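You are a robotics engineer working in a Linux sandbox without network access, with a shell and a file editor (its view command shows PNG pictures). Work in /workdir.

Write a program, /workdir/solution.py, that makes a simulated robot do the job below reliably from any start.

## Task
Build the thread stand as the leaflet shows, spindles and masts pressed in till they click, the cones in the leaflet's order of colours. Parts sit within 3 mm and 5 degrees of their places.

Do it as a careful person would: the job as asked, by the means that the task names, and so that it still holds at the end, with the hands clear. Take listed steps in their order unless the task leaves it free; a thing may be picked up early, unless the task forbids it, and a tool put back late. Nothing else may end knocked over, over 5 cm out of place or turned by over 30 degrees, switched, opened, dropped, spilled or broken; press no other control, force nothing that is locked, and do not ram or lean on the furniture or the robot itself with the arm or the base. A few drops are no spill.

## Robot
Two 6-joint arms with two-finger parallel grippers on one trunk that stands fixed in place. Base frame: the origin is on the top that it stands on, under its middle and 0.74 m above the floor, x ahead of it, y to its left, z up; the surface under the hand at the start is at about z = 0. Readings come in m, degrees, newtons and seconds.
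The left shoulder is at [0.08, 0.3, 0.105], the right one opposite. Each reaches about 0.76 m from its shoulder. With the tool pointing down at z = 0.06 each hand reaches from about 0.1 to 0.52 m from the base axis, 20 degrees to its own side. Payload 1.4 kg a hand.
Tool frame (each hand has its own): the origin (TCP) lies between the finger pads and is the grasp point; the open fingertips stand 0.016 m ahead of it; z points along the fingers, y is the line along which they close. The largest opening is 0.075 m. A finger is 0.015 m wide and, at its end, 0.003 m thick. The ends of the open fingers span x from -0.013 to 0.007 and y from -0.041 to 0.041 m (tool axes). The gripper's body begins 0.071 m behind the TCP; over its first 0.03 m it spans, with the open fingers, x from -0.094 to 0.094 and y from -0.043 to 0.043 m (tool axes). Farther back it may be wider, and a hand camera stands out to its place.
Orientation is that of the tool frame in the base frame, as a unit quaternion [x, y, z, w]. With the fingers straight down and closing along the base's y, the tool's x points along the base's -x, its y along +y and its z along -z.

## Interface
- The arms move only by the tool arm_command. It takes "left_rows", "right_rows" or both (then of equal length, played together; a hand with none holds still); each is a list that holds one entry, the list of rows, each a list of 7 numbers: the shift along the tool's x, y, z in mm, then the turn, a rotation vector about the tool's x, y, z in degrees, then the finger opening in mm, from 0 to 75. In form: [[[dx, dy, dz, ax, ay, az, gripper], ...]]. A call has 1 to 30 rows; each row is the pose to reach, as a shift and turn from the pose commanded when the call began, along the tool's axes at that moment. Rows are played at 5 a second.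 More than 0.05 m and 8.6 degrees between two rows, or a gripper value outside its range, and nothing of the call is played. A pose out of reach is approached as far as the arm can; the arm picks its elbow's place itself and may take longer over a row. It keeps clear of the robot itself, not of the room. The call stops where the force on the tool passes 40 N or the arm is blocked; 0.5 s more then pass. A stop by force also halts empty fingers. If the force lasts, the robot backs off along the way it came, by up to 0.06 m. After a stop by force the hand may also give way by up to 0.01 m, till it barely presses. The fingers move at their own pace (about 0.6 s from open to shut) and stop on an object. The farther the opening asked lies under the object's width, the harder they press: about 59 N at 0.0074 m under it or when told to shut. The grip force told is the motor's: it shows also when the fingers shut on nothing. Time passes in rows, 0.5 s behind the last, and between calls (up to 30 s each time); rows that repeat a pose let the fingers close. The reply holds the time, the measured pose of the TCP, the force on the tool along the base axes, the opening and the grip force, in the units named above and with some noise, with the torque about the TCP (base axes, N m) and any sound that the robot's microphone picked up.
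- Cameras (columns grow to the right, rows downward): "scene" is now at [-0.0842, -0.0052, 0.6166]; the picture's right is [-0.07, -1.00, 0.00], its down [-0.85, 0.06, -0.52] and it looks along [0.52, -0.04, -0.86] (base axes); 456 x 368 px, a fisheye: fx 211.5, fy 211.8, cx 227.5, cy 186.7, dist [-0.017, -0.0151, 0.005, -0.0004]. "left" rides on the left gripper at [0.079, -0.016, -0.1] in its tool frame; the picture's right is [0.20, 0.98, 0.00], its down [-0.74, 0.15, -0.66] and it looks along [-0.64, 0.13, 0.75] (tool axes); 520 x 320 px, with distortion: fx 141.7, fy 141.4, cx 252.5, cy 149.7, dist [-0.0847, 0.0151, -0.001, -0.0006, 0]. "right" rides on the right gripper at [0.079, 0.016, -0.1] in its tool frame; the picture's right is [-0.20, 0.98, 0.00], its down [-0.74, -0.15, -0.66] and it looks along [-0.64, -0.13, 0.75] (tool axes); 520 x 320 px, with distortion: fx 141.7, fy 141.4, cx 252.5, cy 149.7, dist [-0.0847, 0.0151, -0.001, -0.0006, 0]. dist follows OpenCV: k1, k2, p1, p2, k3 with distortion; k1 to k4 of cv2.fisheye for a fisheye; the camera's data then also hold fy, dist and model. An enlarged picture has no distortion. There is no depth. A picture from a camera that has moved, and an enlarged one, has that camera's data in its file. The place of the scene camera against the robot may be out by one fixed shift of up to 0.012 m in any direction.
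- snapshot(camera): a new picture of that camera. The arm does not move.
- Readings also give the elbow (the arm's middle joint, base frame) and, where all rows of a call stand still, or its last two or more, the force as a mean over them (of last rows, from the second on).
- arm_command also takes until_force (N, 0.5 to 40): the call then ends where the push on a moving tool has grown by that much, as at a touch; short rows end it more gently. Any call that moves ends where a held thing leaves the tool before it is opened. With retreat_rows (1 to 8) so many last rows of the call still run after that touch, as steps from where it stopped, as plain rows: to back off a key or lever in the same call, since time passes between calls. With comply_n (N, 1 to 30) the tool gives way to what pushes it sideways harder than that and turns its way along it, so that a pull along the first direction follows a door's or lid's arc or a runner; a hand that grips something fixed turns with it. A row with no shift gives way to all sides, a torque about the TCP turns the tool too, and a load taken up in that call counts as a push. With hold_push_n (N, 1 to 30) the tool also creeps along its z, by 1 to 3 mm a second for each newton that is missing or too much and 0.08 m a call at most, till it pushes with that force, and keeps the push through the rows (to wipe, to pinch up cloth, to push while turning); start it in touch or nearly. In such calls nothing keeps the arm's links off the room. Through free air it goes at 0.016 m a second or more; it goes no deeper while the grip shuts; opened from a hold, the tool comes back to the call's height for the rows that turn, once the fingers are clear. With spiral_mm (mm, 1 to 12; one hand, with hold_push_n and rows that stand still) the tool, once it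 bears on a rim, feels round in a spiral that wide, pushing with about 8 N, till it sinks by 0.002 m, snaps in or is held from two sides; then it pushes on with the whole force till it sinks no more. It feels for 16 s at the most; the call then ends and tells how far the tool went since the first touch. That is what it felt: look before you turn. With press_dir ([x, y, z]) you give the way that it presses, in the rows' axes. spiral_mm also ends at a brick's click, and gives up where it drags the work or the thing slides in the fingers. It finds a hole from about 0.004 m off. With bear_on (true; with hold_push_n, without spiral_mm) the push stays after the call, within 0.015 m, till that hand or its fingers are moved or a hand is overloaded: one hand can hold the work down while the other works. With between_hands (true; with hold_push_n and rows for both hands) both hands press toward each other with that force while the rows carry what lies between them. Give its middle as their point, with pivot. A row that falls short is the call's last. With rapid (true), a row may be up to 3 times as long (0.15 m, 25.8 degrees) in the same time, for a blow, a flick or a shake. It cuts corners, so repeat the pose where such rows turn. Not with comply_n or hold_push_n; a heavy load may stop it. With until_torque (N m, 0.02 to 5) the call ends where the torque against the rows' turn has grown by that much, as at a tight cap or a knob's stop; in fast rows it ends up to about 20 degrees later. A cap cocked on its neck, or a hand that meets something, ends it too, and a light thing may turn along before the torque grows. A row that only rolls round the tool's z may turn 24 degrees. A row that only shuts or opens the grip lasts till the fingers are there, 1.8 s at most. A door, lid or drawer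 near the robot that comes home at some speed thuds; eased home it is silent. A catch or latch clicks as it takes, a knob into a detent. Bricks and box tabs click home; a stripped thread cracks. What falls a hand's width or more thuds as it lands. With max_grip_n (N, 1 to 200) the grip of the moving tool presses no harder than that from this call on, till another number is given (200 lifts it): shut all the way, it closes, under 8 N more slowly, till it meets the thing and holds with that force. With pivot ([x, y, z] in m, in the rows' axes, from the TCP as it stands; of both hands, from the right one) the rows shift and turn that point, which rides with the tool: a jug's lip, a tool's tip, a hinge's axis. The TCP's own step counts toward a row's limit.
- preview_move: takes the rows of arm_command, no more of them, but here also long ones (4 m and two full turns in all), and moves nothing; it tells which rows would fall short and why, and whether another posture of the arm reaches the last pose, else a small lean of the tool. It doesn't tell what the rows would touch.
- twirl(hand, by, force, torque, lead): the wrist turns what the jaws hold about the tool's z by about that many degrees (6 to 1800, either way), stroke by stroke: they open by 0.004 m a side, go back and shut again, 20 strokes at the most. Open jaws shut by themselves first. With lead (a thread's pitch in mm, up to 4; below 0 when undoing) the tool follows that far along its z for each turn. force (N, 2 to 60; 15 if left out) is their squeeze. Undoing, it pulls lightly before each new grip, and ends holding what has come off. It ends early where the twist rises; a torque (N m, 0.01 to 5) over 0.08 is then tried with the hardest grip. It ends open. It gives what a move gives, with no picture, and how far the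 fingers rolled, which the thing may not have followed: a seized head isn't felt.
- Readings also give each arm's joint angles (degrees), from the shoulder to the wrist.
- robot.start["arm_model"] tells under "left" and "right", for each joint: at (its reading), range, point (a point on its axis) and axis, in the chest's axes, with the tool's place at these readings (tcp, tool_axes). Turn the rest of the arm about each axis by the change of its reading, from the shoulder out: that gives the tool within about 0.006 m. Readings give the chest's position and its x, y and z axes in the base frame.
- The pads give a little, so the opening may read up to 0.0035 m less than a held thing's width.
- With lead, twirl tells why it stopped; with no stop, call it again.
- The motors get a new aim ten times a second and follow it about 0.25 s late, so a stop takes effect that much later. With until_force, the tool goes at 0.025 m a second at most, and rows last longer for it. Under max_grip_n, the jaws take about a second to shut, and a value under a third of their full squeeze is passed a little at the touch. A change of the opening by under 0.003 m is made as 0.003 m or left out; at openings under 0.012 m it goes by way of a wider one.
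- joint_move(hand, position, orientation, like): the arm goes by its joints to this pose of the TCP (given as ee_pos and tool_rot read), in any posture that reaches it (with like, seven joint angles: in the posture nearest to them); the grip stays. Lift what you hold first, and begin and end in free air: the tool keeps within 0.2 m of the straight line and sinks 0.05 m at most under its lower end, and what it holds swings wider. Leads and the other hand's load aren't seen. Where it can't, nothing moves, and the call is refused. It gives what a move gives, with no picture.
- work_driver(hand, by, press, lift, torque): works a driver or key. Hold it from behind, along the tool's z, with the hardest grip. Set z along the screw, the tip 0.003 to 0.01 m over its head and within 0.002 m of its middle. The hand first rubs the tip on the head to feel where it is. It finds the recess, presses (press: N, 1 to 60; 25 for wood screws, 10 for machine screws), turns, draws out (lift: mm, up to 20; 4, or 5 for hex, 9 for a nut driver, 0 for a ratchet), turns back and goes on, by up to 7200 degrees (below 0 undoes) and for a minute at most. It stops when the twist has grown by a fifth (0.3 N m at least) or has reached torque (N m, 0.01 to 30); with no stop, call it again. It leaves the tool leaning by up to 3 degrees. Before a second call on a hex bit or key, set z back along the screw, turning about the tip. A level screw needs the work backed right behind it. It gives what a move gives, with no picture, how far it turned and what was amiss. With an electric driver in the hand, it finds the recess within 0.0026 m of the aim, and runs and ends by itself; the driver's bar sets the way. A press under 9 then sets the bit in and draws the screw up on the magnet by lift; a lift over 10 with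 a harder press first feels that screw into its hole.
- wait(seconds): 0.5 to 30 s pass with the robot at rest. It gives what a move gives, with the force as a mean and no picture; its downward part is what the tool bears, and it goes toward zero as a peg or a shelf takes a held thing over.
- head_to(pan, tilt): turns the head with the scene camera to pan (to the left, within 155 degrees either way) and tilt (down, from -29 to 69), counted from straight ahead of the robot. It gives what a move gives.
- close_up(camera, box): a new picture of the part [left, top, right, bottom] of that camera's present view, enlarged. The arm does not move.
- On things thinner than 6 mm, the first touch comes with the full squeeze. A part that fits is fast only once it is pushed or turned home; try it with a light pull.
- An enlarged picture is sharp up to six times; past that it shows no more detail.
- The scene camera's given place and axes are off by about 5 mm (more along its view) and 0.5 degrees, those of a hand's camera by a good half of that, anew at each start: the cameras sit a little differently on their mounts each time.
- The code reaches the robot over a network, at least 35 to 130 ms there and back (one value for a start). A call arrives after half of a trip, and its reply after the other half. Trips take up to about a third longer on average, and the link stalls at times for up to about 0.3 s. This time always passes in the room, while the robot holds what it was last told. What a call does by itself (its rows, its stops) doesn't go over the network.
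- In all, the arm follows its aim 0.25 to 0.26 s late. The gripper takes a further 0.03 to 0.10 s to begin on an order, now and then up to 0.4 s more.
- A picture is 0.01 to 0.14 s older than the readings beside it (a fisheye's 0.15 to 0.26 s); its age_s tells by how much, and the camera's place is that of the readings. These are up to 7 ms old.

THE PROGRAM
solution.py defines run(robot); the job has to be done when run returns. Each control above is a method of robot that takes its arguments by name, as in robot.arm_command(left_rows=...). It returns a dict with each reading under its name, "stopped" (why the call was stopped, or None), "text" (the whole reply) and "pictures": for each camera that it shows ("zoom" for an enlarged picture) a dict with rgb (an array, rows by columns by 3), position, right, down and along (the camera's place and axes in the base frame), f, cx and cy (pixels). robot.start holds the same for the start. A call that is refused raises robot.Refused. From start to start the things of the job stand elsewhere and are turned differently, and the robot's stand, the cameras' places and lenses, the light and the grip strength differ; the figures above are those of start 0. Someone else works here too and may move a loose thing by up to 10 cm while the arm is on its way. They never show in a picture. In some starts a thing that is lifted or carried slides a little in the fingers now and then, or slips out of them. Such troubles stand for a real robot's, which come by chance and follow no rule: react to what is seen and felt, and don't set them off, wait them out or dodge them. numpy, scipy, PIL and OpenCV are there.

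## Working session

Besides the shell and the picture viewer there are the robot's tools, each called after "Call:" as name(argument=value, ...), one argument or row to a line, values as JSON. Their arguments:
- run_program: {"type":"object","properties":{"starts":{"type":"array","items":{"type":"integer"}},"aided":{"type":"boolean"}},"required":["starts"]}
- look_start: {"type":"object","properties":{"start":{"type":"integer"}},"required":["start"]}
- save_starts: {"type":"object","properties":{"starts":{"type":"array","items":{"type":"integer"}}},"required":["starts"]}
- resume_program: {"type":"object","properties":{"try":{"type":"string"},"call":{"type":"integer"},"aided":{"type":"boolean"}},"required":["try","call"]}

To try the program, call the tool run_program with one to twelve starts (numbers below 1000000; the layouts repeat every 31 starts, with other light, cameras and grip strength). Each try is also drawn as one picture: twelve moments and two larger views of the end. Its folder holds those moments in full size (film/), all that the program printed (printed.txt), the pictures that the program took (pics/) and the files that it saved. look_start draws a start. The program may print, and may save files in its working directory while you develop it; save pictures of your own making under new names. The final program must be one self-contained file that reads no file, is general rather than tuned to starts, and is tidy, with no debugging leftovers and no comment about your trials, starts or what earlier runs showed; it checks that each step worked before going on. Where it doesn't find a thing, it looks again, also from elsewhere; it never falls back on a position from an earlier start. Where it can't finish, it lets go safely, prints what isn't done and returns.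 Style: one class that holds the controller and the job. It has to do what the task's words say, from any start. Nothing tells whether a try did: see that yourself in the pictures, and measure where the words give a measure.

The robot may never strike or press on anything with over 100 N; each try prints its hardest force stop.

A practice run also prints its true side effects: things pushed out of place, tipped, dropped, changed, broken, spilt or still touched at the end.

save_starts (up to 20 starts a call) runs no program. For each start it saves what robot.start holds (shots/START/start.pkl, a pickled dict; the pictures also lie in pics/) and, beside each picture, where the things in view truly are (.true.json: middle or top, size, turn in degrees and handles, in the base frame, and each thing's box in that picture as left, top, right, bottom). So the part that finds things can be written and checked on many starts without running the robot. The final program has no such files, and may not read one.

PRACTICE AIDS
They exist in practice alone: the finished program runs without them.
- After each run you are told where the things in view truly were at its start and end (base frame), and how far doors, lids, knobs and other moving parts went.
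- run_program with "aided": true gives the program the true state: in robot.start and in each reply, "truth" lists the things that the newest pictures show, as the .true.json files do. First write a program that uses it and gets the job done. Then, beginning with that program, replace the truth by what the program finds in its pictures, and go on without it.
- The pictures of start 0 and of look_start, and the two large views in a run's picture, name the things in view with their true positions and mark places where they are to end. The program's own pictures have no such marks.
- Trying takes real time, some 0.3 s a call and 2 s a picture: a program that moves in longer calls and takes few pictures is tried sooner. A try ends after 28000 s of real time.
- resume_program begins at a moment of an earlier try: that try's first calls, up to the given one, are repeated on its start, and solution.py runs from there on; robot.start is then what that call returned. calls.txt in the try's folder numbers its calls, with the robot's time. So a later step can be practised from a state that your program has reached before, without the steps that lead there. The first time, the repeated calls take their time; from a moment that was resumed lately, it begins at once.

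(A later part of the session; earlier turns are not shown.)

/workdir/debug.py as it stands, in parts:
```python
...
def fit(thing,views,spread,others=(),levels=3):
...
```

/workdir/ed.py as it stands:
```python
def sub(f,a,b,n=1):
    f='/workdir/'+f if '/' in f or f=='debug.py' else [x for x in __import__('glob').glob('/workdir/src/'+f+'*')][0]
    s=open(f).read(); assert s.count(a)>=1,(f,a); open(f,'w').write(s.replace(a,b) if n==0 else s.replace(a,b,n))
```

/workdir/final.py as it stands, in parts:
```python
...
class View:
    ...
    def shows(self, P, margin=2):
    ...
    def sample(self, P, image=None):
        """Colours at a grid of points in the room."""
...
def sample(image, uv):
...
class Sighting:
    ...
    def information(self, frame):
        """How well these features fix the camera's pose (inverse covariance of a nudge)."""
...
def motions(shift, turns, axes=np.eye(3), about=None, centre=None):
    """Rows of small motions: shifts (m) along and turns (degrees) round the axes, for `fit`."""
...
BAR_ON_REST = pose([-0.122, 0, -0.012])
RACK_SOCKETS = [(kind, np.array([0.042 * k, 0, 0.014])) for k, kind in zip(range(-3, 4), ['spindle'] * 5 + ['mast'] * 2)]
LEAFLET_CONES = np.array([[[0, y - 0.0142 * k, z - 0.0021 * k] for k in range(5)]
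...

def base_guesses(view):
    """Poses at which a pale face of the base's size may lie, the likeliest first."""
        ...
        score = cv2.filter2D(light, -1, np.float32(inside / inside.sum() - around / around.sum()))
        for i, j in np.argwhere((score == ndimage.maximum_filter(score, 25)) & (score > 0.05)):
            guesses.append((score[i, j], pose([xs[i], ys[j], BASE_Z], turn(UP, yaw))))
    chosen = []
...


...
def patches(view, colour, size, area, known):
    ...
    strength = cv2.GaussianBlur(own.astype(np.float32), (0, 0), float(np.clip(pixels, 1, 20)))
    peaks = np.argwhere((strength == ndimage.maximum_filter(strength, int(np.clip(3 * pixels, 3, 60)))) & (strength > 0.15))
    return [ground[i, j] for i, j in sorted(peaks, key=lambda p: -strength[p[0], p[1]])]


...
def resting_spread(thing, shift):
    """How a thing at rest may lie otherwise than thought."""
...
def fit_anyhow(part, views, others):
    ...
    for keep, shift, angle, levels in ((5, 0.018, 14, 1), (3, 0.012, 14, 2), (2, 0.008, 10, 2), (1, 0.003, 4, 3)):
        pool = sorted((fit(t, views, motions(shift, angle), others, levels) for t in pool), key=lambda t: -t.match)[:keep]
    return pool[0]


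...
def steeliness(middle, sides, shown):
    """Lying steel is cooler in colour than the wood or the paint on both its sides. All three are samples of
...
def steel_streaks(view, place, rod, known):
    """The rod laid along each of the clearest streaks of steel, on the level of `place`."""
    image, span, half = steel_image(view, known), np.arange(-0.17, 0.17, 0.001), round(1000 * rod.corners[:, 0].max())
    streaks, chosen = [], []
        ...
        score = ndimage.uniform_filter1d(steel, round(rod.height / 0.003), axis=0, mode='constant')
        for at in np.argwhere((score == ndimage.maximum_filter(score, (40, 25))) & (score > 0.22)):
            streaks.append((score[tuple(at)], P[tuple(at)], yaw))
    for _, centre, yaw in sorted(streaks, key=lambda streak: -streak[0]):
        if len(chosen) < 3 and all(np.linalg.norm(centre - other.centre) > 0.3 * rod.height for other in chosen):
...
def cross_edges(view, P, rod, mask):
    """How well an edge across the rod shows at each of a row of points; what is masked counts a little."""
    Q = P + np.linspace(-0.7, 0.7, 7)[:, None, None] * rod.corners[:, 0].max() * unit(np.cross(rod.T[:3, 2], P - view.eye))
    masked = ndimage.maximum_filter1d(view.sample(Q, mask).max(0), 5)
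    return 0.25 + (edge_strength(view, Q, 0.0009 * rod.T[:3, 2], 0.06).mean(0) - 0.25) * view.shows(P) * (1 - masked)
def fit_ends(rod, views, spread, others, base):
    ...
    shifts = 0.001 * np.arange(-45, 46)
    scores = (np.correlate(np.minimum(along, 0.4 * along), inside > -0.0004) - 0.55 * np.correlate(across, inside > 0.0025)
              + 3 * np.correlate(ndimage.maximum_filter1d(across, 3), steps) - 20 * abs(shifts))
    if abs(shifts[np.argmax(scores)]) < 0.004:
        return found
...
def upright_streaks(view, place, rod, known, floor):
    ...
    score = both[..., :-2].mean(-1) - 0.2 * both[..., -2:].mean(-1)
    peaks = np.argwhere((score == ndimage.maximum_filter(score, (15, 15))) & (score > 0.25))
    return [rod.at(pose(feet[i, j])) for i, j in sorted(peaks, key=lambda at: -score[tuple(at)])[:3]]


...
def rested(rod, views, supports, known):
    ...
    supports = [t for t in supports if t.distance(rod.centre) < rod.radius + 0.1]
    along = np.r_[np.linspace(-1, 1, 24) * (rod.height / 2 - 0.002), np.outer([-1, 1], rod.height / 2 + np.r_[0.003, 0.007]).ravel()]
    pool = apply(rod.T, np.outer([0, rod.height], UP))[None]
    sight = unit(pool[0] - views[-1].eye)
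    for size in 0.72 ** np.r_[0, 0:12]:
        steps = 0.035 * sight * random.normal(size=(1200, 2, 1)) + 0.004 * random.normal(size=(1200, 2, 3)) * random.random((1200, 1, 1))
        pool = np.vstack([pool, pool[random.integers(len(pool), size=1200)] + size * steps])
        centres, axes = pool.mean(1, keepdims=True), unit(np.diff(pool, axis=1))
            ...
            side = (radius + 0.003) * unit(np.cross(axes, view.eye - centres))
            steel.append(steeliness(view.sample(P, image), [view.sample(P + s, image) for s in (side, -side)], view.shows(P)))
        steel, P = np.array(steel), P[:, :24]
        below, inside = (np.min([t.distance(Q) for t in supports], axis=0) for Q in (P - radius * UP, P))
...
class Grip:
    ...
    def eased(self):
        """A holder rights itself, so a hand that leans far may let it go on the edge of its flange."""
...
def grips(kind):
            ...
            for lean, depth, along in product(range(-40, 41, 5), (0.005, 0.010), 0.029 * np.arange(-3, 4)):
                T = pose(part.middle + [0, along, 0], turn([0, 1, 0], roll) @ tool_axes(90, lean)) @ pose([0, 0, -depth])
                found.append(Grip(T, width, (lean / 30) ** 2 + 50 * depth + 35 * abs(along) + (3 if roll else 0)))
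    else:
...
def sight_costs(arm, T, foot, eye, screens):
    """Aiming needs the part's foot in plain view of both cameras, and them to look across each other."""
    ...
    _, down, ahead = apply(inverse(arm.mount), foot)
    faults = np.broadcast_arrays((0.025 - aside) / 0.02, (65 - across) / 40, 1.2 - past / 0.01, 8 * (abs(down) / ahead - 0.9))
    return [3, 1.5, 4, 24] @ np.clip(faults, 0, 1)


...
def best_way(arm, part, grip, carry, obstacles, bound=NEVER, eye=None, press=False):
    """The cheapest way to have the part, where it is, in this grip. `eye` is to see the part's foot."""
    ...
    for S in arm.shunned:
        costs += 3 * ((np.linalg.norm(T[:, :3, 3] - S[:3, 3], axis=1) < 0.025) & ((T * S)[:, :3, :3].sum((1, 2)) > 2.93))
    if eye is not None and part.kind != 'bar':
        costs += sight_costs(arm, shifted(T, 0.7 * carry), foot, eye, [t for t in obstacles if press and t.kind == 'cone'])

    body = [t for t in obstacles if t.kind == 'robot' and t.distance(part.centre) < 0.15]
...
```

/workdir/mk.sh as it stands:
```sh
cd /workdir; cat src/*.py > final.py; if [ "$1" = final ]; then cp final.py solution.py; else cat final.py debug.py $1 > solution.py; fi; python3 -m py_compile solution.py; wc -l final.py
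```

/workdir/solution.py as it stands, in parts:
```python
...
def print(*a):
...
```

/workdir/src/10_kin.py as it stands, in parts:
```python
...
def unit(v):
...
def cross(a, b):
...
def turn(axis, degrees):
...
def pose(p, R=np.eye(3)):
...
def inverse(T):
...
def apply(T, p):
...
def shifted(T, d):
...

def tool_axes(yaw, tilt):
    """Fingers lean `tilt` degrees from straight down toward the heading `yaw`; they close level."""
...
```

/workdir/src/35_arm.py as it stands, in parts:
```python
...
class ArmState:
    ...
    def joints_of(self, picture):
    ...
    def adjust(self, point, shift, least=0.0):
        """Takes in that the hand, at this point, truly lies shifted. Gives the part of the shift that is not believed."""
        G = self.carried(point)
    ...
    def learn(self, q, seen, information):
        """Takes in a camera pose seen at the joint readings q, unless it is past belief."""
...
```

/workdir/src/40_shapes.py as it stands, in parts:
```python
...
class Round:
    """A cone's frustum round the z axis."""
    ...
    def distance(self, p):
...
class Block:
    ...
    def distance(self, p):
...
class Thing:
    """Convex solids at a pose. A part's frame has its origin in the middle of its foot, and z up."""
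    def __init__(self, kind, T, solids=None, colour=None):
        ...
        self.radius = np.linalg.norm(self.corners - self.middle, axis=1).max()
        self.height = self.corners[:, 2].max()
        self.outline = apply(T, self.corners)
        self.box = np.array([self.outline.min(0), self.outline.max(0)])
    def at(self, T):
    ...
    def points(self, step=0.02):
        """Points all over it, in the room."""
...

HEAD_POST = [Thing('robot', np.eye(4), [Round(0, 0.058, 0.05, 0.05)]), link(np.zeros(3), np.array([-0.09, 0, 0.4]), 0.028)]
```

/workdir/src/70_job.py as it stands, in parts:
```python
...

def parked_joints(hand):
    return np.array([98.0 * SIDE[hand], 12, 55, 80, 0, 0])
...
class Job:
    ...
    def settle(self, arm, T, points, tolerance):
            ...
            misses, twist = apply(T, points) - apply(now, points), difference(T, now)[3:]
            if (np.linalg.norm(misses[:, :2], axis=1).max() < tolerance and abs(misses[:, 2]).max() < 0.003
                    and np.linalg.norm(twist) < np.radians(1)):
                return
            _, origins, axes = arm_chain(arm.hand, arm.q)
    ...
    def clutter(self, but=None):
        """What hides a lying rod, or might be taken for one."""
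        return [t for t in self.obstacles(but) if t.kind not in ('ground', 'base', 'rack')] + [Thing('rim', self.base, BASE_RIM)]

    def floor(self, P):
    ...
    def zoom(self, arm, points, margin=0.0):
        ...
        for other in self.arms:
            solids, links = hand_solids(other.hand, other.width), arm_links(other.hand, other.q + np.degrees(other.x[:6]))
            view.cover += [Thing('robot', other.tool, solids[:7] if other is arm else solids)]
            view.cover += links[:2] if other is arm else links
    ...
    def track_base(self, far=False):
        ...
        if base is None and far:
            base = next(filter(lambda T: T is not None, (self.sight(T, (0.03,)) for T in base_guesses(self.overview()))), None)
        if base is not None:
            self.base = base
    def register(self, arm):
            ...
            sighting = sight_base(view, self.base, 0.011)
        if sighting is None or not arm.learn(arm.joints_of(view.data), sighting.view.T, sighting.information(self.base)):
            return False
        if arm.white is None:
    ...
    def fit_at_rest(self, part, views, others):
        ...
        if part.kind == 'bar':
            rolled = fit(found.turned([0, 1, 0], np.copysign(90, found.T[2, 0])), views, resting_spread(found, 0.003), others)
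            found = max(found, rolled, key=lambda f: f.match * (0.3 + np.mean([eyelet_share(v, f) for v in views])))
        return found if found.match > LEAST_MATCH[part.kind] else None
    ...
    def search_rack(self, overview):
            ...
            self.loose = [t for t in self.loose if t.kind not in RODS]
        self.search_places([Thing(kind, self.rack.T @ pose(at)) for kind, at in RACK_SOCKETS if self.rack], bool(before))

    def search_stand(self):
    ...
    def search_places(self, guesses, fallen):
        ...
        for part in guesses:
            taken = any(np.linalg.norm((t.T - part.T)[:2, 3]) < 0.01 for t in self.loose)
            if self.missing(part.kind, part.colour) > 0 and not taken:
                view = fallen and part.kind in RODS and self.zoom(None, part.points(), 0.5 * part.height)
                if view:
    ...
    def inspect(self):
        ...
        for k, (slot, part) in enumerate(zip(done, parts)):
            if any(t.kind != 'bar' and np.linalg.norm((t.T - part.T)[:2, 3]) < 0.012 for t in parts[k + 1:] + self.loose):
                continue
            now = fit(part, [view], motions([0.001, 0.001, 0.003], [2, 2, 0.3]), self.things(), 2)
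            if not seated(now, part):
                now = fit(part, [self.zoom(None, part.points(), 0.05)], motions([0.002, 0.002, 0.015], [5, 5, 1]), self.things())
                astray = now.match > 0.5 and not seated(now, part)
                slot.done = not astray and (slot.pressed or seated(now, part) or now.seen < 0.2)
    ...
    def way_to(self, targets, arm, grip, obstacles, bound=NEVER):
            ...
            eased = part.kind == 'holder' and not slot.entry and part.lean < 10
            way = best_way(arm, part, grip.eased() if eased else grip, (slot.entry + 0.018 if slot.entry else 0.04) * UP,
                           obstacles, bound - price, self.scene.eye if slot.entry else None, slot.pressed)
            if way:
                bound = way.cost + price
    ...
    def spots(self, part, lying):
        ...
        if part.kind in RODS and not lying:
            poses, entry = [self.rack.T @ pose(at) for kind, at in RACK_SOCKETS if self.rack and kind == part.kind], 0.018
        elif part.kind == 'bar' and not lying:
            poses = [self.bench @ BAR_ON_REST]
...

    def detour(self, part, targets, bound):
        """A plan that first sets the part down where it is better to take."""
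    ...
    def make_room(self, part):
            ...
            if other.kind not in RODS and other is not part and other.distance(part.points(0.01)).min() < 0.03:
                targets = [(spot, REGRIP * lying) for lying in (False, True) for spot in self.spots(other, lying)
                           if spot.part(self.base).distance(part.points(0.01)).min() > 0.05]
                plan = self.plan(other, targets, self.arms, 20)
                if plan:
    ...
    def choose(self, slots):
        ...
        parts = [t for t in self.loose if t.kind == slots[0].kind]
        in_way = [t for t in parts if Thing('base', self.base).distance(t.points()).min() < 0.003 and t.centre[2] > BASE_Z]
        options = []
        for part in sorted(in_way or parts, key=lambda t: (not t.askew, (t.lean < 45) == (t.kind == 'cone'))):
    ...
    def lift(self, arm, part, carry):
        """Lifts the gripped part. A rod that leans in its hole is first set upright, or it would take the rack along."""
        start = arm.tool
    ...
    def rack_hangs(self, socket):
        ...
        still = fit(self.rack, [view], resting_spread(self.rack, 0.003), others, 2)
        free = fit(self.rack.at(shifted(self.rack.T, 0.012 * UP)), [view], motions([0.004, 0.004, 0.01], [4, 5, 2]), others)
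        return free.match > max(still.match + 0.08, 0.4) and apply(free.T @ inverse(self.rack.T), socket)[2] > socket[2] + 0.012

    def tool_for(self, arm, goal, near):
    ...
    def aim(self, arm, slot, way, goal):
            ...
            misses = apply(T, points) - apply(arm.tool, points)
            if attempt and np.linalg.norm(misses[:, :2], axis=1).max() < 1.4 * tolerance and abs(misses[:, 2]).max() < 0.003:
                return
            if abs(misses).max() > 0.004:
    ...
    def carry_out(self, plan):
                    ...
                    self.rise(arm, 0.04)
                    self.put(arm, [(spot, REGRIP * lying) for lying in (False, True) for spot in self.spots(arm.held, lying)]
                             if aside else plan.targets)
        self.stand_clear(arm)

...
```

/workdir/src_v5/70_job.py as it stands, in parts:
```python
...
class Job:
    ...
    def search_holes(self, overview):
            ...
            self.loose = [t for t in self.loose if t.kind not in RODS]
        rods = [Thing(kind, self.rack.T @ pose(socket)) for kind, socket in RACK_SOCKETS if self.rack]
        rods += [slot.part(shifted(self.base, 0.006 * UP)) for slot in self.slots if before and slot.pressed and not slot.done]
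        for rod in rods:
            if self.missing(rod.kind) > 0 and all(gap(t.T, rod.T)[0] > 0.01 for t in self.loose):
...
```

```bash
cd /workdir && python3 - <<'E'
from ed import sub
sub('35','"""Takes in that the hand, at this point, truly lies shifted. Gives the part of the shift that is not believed."""','"""Takes in that the hand, at this point, truly lies shifted. Gives the part of that which is not believed."""')
sub('40','''HEAD_POST = [Thing('robot', np.eye(4), [Round(0, 0.058, 0.05, 0.05)]), link(''','''HEAD_POST = [Thing('robot', np.eye(4), [Round(0, 0.058, 0.05, 0.05)]),
             link(''')
sub('55','''RACK_SOCKETS = [(kind, np.array([0.042 * k, 0, 0.014])) for k, kind in zip(range(-3, 4), ['spindle'] * 5 + ['mast'] * 2)]''',
'''RACK_SOCKETS = [('spindle' if k < 2 else 'mast', np.array([0.042 * k, 0, 0.014])) for k in range(-3, 4)]''')
sub('55','''    peaks = np.argwhere((strength == ndimage.maximum_filter(strength, int(np.clip(3 * pixels, 3, 60)))) & (strength > 0.15))
    return [ground[i, j] for i, j in sorted(peaks, key=lambda p: -strength[p[0], p[1]])]
''','''    return [ground[at] for at in peaks(strength, int(np.clip(3 * pixels, 3, 60)), 0.15)]
''')
sub('55','''def base_guesses(view):''','''def peaks(score, size, least):
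    """Where a table of scores is highest within a window of this size, the highest first."""
    found = np.argwhere((score == ndimage.maximum_filter(score, size)) & (score > least))
    return sorted(map(tuple, found), key=lambda at: -score[at])


def base_guesses(view):''')
sub('55','''        for i, j in np.argwhere((score == ndimage.maximum_filter(score, 25)) & (score > 0.05)):
''','''        for i, j in peaks(score, 25, 0.05):
''')
sub('55','''        for at in np.argwhere((score == ndimage.maximum_filter(score, (40, 25))) & (score > 0.22)):
            streaks.append((score[tuple(at)], P[tuple(at)], yaw))
''','''        streaks += [(score[at], P[at], yaw) for at in peaks(score, (40, 25), 0.22)]
''')
sub('55','''    peaks = np.argwhere((score == ndimage.maximum_filter(score, (15, 15))) & (score > 0.25))
    return [rod.at(pose(feet[i, j])) for i, j in sorted(peaks, key=lambda at: -score[tuple(at)])[:3]]
''','''    return [rod.at(pose(feet[at])) for at in peaks(score, 15, 0.25)[:3]]
''')
sub('55','''        pool = sorted((fit(t, views, motions(shift, angle), others, levels) for t in pool), key=lambda t: -t.match)[:keep]
''','''        pool = [fit(t, views, motions(shift, angle), others, levels) for t in pool]
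        pool = sorted(pool, key=lambda t: -t.match)[:keep]
''')
sub('55','''    Q = P + np.linspace(-0.7, 0.7, 7)[:, None, None] * rod.corners[:, 0].max() * unit(np.cross(rod.T[:3, 2], P - view.eye))
''','''    Q = P + np.linspace(-0.7, 0.7, 7)[:, None, None] * rod.girth * unit(np.cross(rod.T[:3, 2], P - view.eye))
''')
sub('55','rod.corners[:, 0].max()','rod.girth',0)
sub('40','''        self.height = self.corners[:, 2].max()
''','''        self.girth, _, self.height = self.corners.max(0)
''')
sub('55','''    scores = (np.correlate(np.minimum(along, 0.4 * along), inside > -0.0004) - 0.55 * np.correlate(across, inside > 0.0025)
''','''    scores = (np.correlate(np.minimum(along, 0.4 * along), inside > -0.0004)
              - 0.55 * np.correlate(across, inside > 0.0025)
''')
sub('55','''    along = np.r_[np.linspace(-1, 1, 24) * (rod.height / 2 - 0.002), np.outer([-1, 1], rod.height / 2 + np.r_[0.003, 0.007]).ravel()]
''','''    along = np.r_[np.linspace(-1, 1, 24) * (rod.height / 2 - 0.002),
                  np.outer([-1, 1], rod.height / 2 + np.r_[0.003, 0.007]).ravel()]
''')
sub('55','''        steps = 0.035 * sight * random.normal(size=(1200, 2, 1)) + 0.004 * random.normal(size=(1200, 2, 3)) * random.random((1200, 1, 1))
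''','''        steps = (0.035 * sight * random.normal(size=(1200, 2, 1))
                 + 0.004 * random.normal(size=(1200, 2, 3)) * random.random((1200, 1, 1)))
''')
sub('55','''            steel.append(steeliness(view.sample(P, image), [view.sample(P + s, image) for s in (side, -side)], view.shows(P)))
''','''            sides = [view.sample(P + s, image) for s in (side, -side)]
            steel.append(steeliness(view.sample(P, image), sides, view.shows(P)))
''')
sub('60','''                T = pose(part.middle + [0, along, 0], turn([0, 1, 0], roll) @ tool_axes(90, lean)) @ pose([0, 0, -depth])
''','''                R = turn([0, 1, 0], roll) @ tool_axes(90, lean)
                T = pose(part.middle + [0, along, 0], R) @ pose([0, 0, -depth])
''')
sub('60','''    faults = np.broadcast_arrays((0.025 - aside) / 0.02, (65 - across) / 40, 1.2 - past / 0.01, 8 * (abs(down) / ahead - 0.9))
''','''    faults = np.broadcast_arrays((0.025 - aside) / 0.02, (65 - across) / 40, 1.2 - past / 0.01,
                                 8 * (abs(down) / ahead - 0.9))
''')
sub('60','''        costs += 3 * ((np.linalg.norm(T[:, :3, 3] - S[:3, 3], axis=1) < 0.025) & ((T * S)[:, :3, :3].sum((1, 2)) > 2.93))
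''','''        near, aligned = np.linalg.norm(T[:, :3, 3] - S[:3, 3], axis=1) < 0.025, (T * S)[:, :3, :3].sum((1, 2)) > 2.93
        costs += 3 * (near & aligned)
''')
sub('60','''        costs += sight_costs(arm, shifted(T, 0.7 * carry), foot, eye, [t for t in obstacles if press and t.kind == 'cone'])
''','''        screens = [t for t in obstacles if press and t.kind == 'cone']
        costs += sight_costs(arm, shifted(T, 0.7 * carry), foot, eye, screens)
''')
sub('70','''        return [t for t in self.obstacles(but) if t.kind not in ('ground', 'base', 'rack')] + [Thing('rim', self.base, BASE_RIM)]
''','''        rim = Thing('rim', self.base, BASE_RIM)
        return [t for t in self.obstacles(but) if t.kind not in ('ground', 'base', 'rack')] + [rim]
''')
sub('70','''            solids, links = hand_solids(other.hand, other.width), arm_links(other.hand, other.q + np.degrees(other.x[:6]))
''','''            solids = hand_solids(other.hand, other.width)
            links = arm_links(other.hand, other.q + np.degrees(other.x[:6]))
''')
sub('70','''            base = next(filter(lambda T: T is not None, (self.sight(T, (0.03,)) for T in base_guesses(self.overview()))), None)
''','''            sighted = (self.sight(guess, (0.03,)) for guess in base_guesses(self.overview()))
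            base = next((T for T in sighted if T is not None), None)
''')
sub('70','''        if sighting is None or not arm.learn(arm.joints_of(view.data), sighting.view.T, sighting.information(self.base)):
''','''        if not (sighting and arm.learn(arm.joints_of(view.data), sighting.view.T, sighting.information(self.base))):
''')
sub('70','''            rolled = fit(found.turned([0, 1, 0], np.copysign(90, found.T[2, 0])), views, resting_spread(found, 0.003), others)
''','''            rolled = found.turned([0, 1, 0], np.copysign(90, found.T[2, 0]))
            rolled = fit(rolled, views, resting_spread(found, 0.003), others)
''')
sub('70','''        self.search_places([Thing(kind, self.rack.T @ pose(at)) for kind, at in RACK_SOCKETS if self.rack], bool(before))
''','''        rods = [Thing(kind, self.rack.T @ pose(socket)) for kind, socket in RACK_SOCKETS if self.rack]
        self.search_places(rods, before is not None)
''')
sub('70','''            if any(t.kind != 'bar' and np.linalg.norm((t.T - part.T)[:2, 3]) < 0.012 for t in parts[k + 1:] + self.loose):
''','''            if any(t.kind != 'bar' and level_gap(t.T, part.T) < 0.012 for t in parts[k + 1:] + self.loose):
''')
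sub('70','''            taken = any(np.linalg.norm((t.T - part.T)[:2, 3]) < 0.01 for t in self.loose)
            if self.missing(part.kind, part.colour) > 0 and not taken:
''','''            if self.missing(part.kind, part.colour) > 0 and all(level_gap(t.T, part.T) > 0.01 for t in self.loose):
''')
sub('10','''def tool_axes(''','''def level_gap(A, B):
    return np.linalg.norm((A - B)[:2, 3])


def tool_axes(''')
sub('70','''                now = fit(part, [self.zoom(None, part.points(), 0.05)], motions([0.002, 0.002, 0.015], [5, 5, 1]), self.things())
''','''                closer = self.zoom(None, part.points(), 0.05)
                now = fit(part, [closer], motions([0.002, 0.002, 0.015], [5, 5, 1]), self.things())
''')
sub('70','''            way = best_way(arm, part, grip.eased() if eased else grip, (slot.entry + 0.018 if slot.entry else 0.04) * UP,
                           obstacles, bound - price, self.scene.eye if slot.entry else None, slot.pressed)
''','''            carry, eye = ((slot.entry + 0.018) * UP, self.scene.eye) if slot.entry else (0.04 * UP, None)
            way = best_way(arm, part, grip.eased() if eased else grip, carry, obstacles, bound - price, eye, slot.pressed)
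''')
sub('70','''            poses, entry = [self.rack.T @ pose(at) for kind, at in RACK_SOCKETS if self.rack and kind == part.kind], 0.018
''','''            poses = [self.rack.T @ pose(socket) for kind, socket in RACK_SOCKETS if self.rack and kind == part.kind]
            entry = 0.018
''')
sub('70','''        in_way = [t for t in parts if Thing('base', self.base).distance(t.points()).min() < 0.003 and t.centre[2] > BASE_Z]
''','''        base = Thing('base', self.base)
        in_way = [t for t in parts if base.distance(t.points()).min() < 0.003 and t.centre[2] > BASE_Z]
''')
sub('70','"""Lifts the gripped part. A rod that leans in its hole is first set upright, or it would take the rack along."""','"""Lifts the gripped part. A rod that leans in its hole is first set upright, or the rack would come along."""')
sub('70','''        free = fit(self.rack.at(shifted(self.rack.T, 0.012 * UP)), [view], motions([0.004, 0.004, 0.01], [4, 5, 2]), others)
        return free.match > max(still.match + 0.08, 0.4) and apply(free.T @ inverse(self.rack.T), socket)[2] > socket[2] + 0.012
''','''        lifted = self.rack.at(shifted(self.rack.T, 0.012 * UP))
        lifted = fit(lifted, [view], motions([0.004, 0.004, 0.01], [4, 5, 2]), others)
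        height = apply(lifted.T @ inverse(self.rack.T), socket)[2] - socket[2]
        return lifted.match > max(still.match + 0.08, 0.4) and height > 0.012
''')
sub('70','''            if attempt and np.linalg.norm(misses[:, :2], axis=1).max() < 1.4 * tolerance and abs(misses[:, 2]).max() < 0.003:
''','''            if attempt and within(misses, 1.4 * tolerance):
''')
sub('70','''            if (np.linalg.norm(misses[:, :2], axis=1).max() < tolerance and abs(misses[:, 2]).max() < 0.003
                    and np.linalg.norm(twist) < np.radians(1)):
''','''            if within(misses, tolerance) and np.linalg.norm(twist) < np.radians(1):
''')
sub('70','''def parked_joints(hand):''','''def within(misses, tolerance):
    """Whether these misses are within the tolerance sideways, and small in height."""
    return np.linalg.norm(misses[:, :2], axis=1).max() < tolerance and abs(misses[:, 2]).max() < 0.003


def parked_joints(hand):''')
sub('70','''                    self.put(arm, [(spot, REGRIP * lying) for lying in (False, True) for spot in self.spots(arm.held, lying)]
                             if aside else plan.targets)
''','''                    self.put(arm, self.places_aside(arm.held) if aside else plan.targets)
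''')
sub('70','''                targets = [(spot, REGRIP * lying) for lying in (False, True) for spot in self.spots(other, lying)
                           if spot.part(self.base).distance(part.points(0.01)).min() > 0.05]
''','''                targets = [(spot, price) for spot, price in self.places_aside(other)
                           if spot.part(self.base).distance(part.points(0.01)).min() > 0.05]
''')
sub('70','''    def detour(self''','''    def places_aside(self, part):
        """Targets for setting the part down, better standing than lying."""
        return [(spot, REGRIP * lying) for lying in (False, True) for spot in self.spots(part, lying)]

    def detour(self''')
E
awk 'length>120{print FILENAME":"FNR": "$0}' src/*.py; grep -n "girth" src/*.py
```

```text
src/70_job.py:564:             way = best_way(arm, part, grip.eased() if eased else grip, carry, obstacles, bound - price, eye, slot.pressed)
src/40_shapes.py:73:        self.girth, _, self.height = self.corners.max(0)
src/55_find.py:179:    image, span, half = steel_image(view, known), np.arange(-0.17, 0.17, 0.001), round(1000 * rod.girth)
src/55_find.py:211:    Q = P + np.linspace(-0.7, 0.7, 7)[:, None, None] * rod.girth * unit(np.cross(rod.T[:3, 2], P - view.eye))
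src/55_find.py:246:    both = edge_pairs(view, P, UP, rod.girth, silhouette(view, view.cover + known, 2))
src/55_find.py:253:    radius, body, mask = rod.girth, max(s.z1 for s in rod.solids if s.r1 > 0.0028), hidden(view, rod, others)
src/55_find.py:276:    radius, random = rod.girth, np.random.default_rng(0)
```

```bash
cd /workdir && sed -i 's/\bgirth\b/half_width/g' src/*.py && python3 - <<'E'
from ed import sub
sub('70','''            way = best_way(arm, part, grip.eased() if eased else grip, carry, obstacles, bound - price, eye, slot.pressed)
''','''            way = best_way(arm, part, grip.eased() if eased else grip, carry, obstacles, bound - price, eye,
                           slot.pressed)
''')
E
awk 'length>120{print FILENAME":"FNR": "$0}' src/*.py; sh mk.sh final; python3 - <<'E'
import ast,re
s=open('/workdir/solution.py').read(); t=ast.parse(s)
names=[]
for n in ast.walk(t):
    if isinstance(n,(ast.FunctionDef,ast.ClassDef)): names.append(n.name)
for n in t.body:
    if isinstance(n,ast.Assign):
        for x in n.targets: names+=[y.id for y in ast.walk(x) if isinstance(y,ast.Name)]
    if isinstance(n,(ast.Import,ast.ImportFrom)): names+=[a.asname or a.name for a in n.names]
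print([n for n in set(names) if len(re.findall(r'\b'+n+r'\b',s))<2])
attrs=set(re.findall(r'self\.(\w+)',s)); print([a for a in attrs if len(re.findall(r'\b'+a+r'\b',s))<2])
# undefined globals
import builtins,symtable
g=set(names)|set(dir(builtins))
def walk(tab):
    for sy in tab.get_symbols():
        if sy.is_global() and sy.get_name() not in g: print('undefined',sy.get_name(),tab.get_name())
    for c in tab.get_children(): walk(c)
walk(symtable.symtable(s,'x','exec'))
E
OMP_NUM_THREADS=1 timeout 300 python3 psim.py 2 spindle,mast,bar 0 | cut -c1-150; cp -r src src_v10
```

```text
2446 final.py
[]
[]
undefined k top
undefined x top
undefined y top
undefined _ top
undefined z top
undefined hand top
undefined yaw top
2 spindle steel -> spindle 1  0s cost 1.9 right [ 236. -356. 70.] lean 0 grip 20/82 | take 0.9 p[ 236. -356. 102.] hd -50 tilt 20 o21 | put 0.3 p[359.
2 spindle steel -> spindle 2  0s cost 0.8 right [ 278. -356. 70.] lean 0 grip 15/82 | take 0.1 p[ 278. -356. 102.] hd 0 tilt 15 o30 | put 0.2 p[359. -
2 spindle steel -> spindle 3  0s cost 0.8 right [ 320. -356. 70.] lean 0 grip 15/82 | take 0.0 p[ 320. -356. 102.] hd 0 tilt 15 o30 | put 0.2 p[ 359. 
2 spindle steel -> spindle 4  0s cost 0.8 right [ 362. -356. 70.] lean 0 grip 20/66 | take 0.0 p[ 362. -356. 86.] hd 0 tilt 20 o30 | put 0.6 p[ 359. -
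2 spindle steel -> spindle 5  0s cost 2.3 right [ 404. -356. 70.] lean 0 grip 25/82 | take 0.8 p[ 404. -356. 102.] hd 0 tilt 25 o30 | put 0.4 p[ 359. 
2 mast steel -> mast 1  0s cost 2.7 right [ 446. -356. 104.] lean 0 grip 25/115 | take 0.0 p[ 446. -356. 135.] hd 0 tilt 25 o35 | put 2.2 p[359. 49. 1
2 mast steel -> mast 2  0s cost 1.6 right [ 488. -356. 104.] lean 0 grip 25/135 | take 0.0 p[ 488. -356. 155.] hd -10 tilt 25 o35 | put 0.6 p[ 359. -2
2 bar navy -> the guide bar  2s cost 5.9 left [203. -78. 17.] lean 0 grip 40/14 | take 0.8 p[179. -18. 25.] hd -68 tilt 40 o37 | put 0.8 p[359. -42. 1
```

```bash
cd /workdir && for r in 020 021; do for d in runs/${r}_start*; do echo "$d $(grep -c 'PRINT trying' $d/log.txt) $(grep PRINT $d/log.txt | tail -1 | cut -c1-100)"; done; done
```

```text
runs/020_start103 3 1073 PRINT the stand is built
runs/020_start105 3 1010 PRINT the stand is built
runs/020_start107 4 1238 PRINT the stand is built
runs/020_start110 4 1019 PRINT the stand is built
runs/020_start112 10 2363 PRINT trying again: mast 2 does not go in
runs/020_start74 2 1067 PRINT not done: spindle 5, holder 1, holder 2, holder 3, holder 4, holder 5, cone 1, cone 2, co
runs/020_start93 5 1198 PRINT the stand is built
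runs/020_start94 11 1538 PRINT not done: holder 3, holder 5, cone 1, cone 2, cone 3, cone 4, cone 5, mast 1, mast 2, the
runs/020_start95 4 1506 PRINT not done: the guide bar
runs/020_start96 6 1072 PRINT the stand is built
runs/020_start97 8 2206 PRINT trying again: mast 2 does not go in
runs/020_start99 2  888 PRINT the stand is built
runs/021_start124 3 1304 PRINT not done: mast 2, the guide bar
runs/021_start125 1  909 PRINT the stand is built
runs/021_start126 3  821 PRINT the stand is built
runs/021_start127 1  963 PRINT the stand is built
runs/021_start128 1  975 PRINT the stand is built
runs/021_start130 18 1910 PRINT not done: mast 2, the guide bar
runs/021_start132 2 1011 PRINT the stand is built
runs/021_start133 14 2383 PRINT trying again: the left arm stopped: stopped in row 2 (left hand): the arm was blocked; th
runs/021_start135 16 1342 PRINT not done: cone 2, mast 1, mast 2, the guide bar
runs/021_start136 3  820 PRINT the stand is built
runs/021_start139 3 1064 PRINT the stand is built
runs/021_start143 5 1055 PRINT not done: mast 2, the guide bar
```

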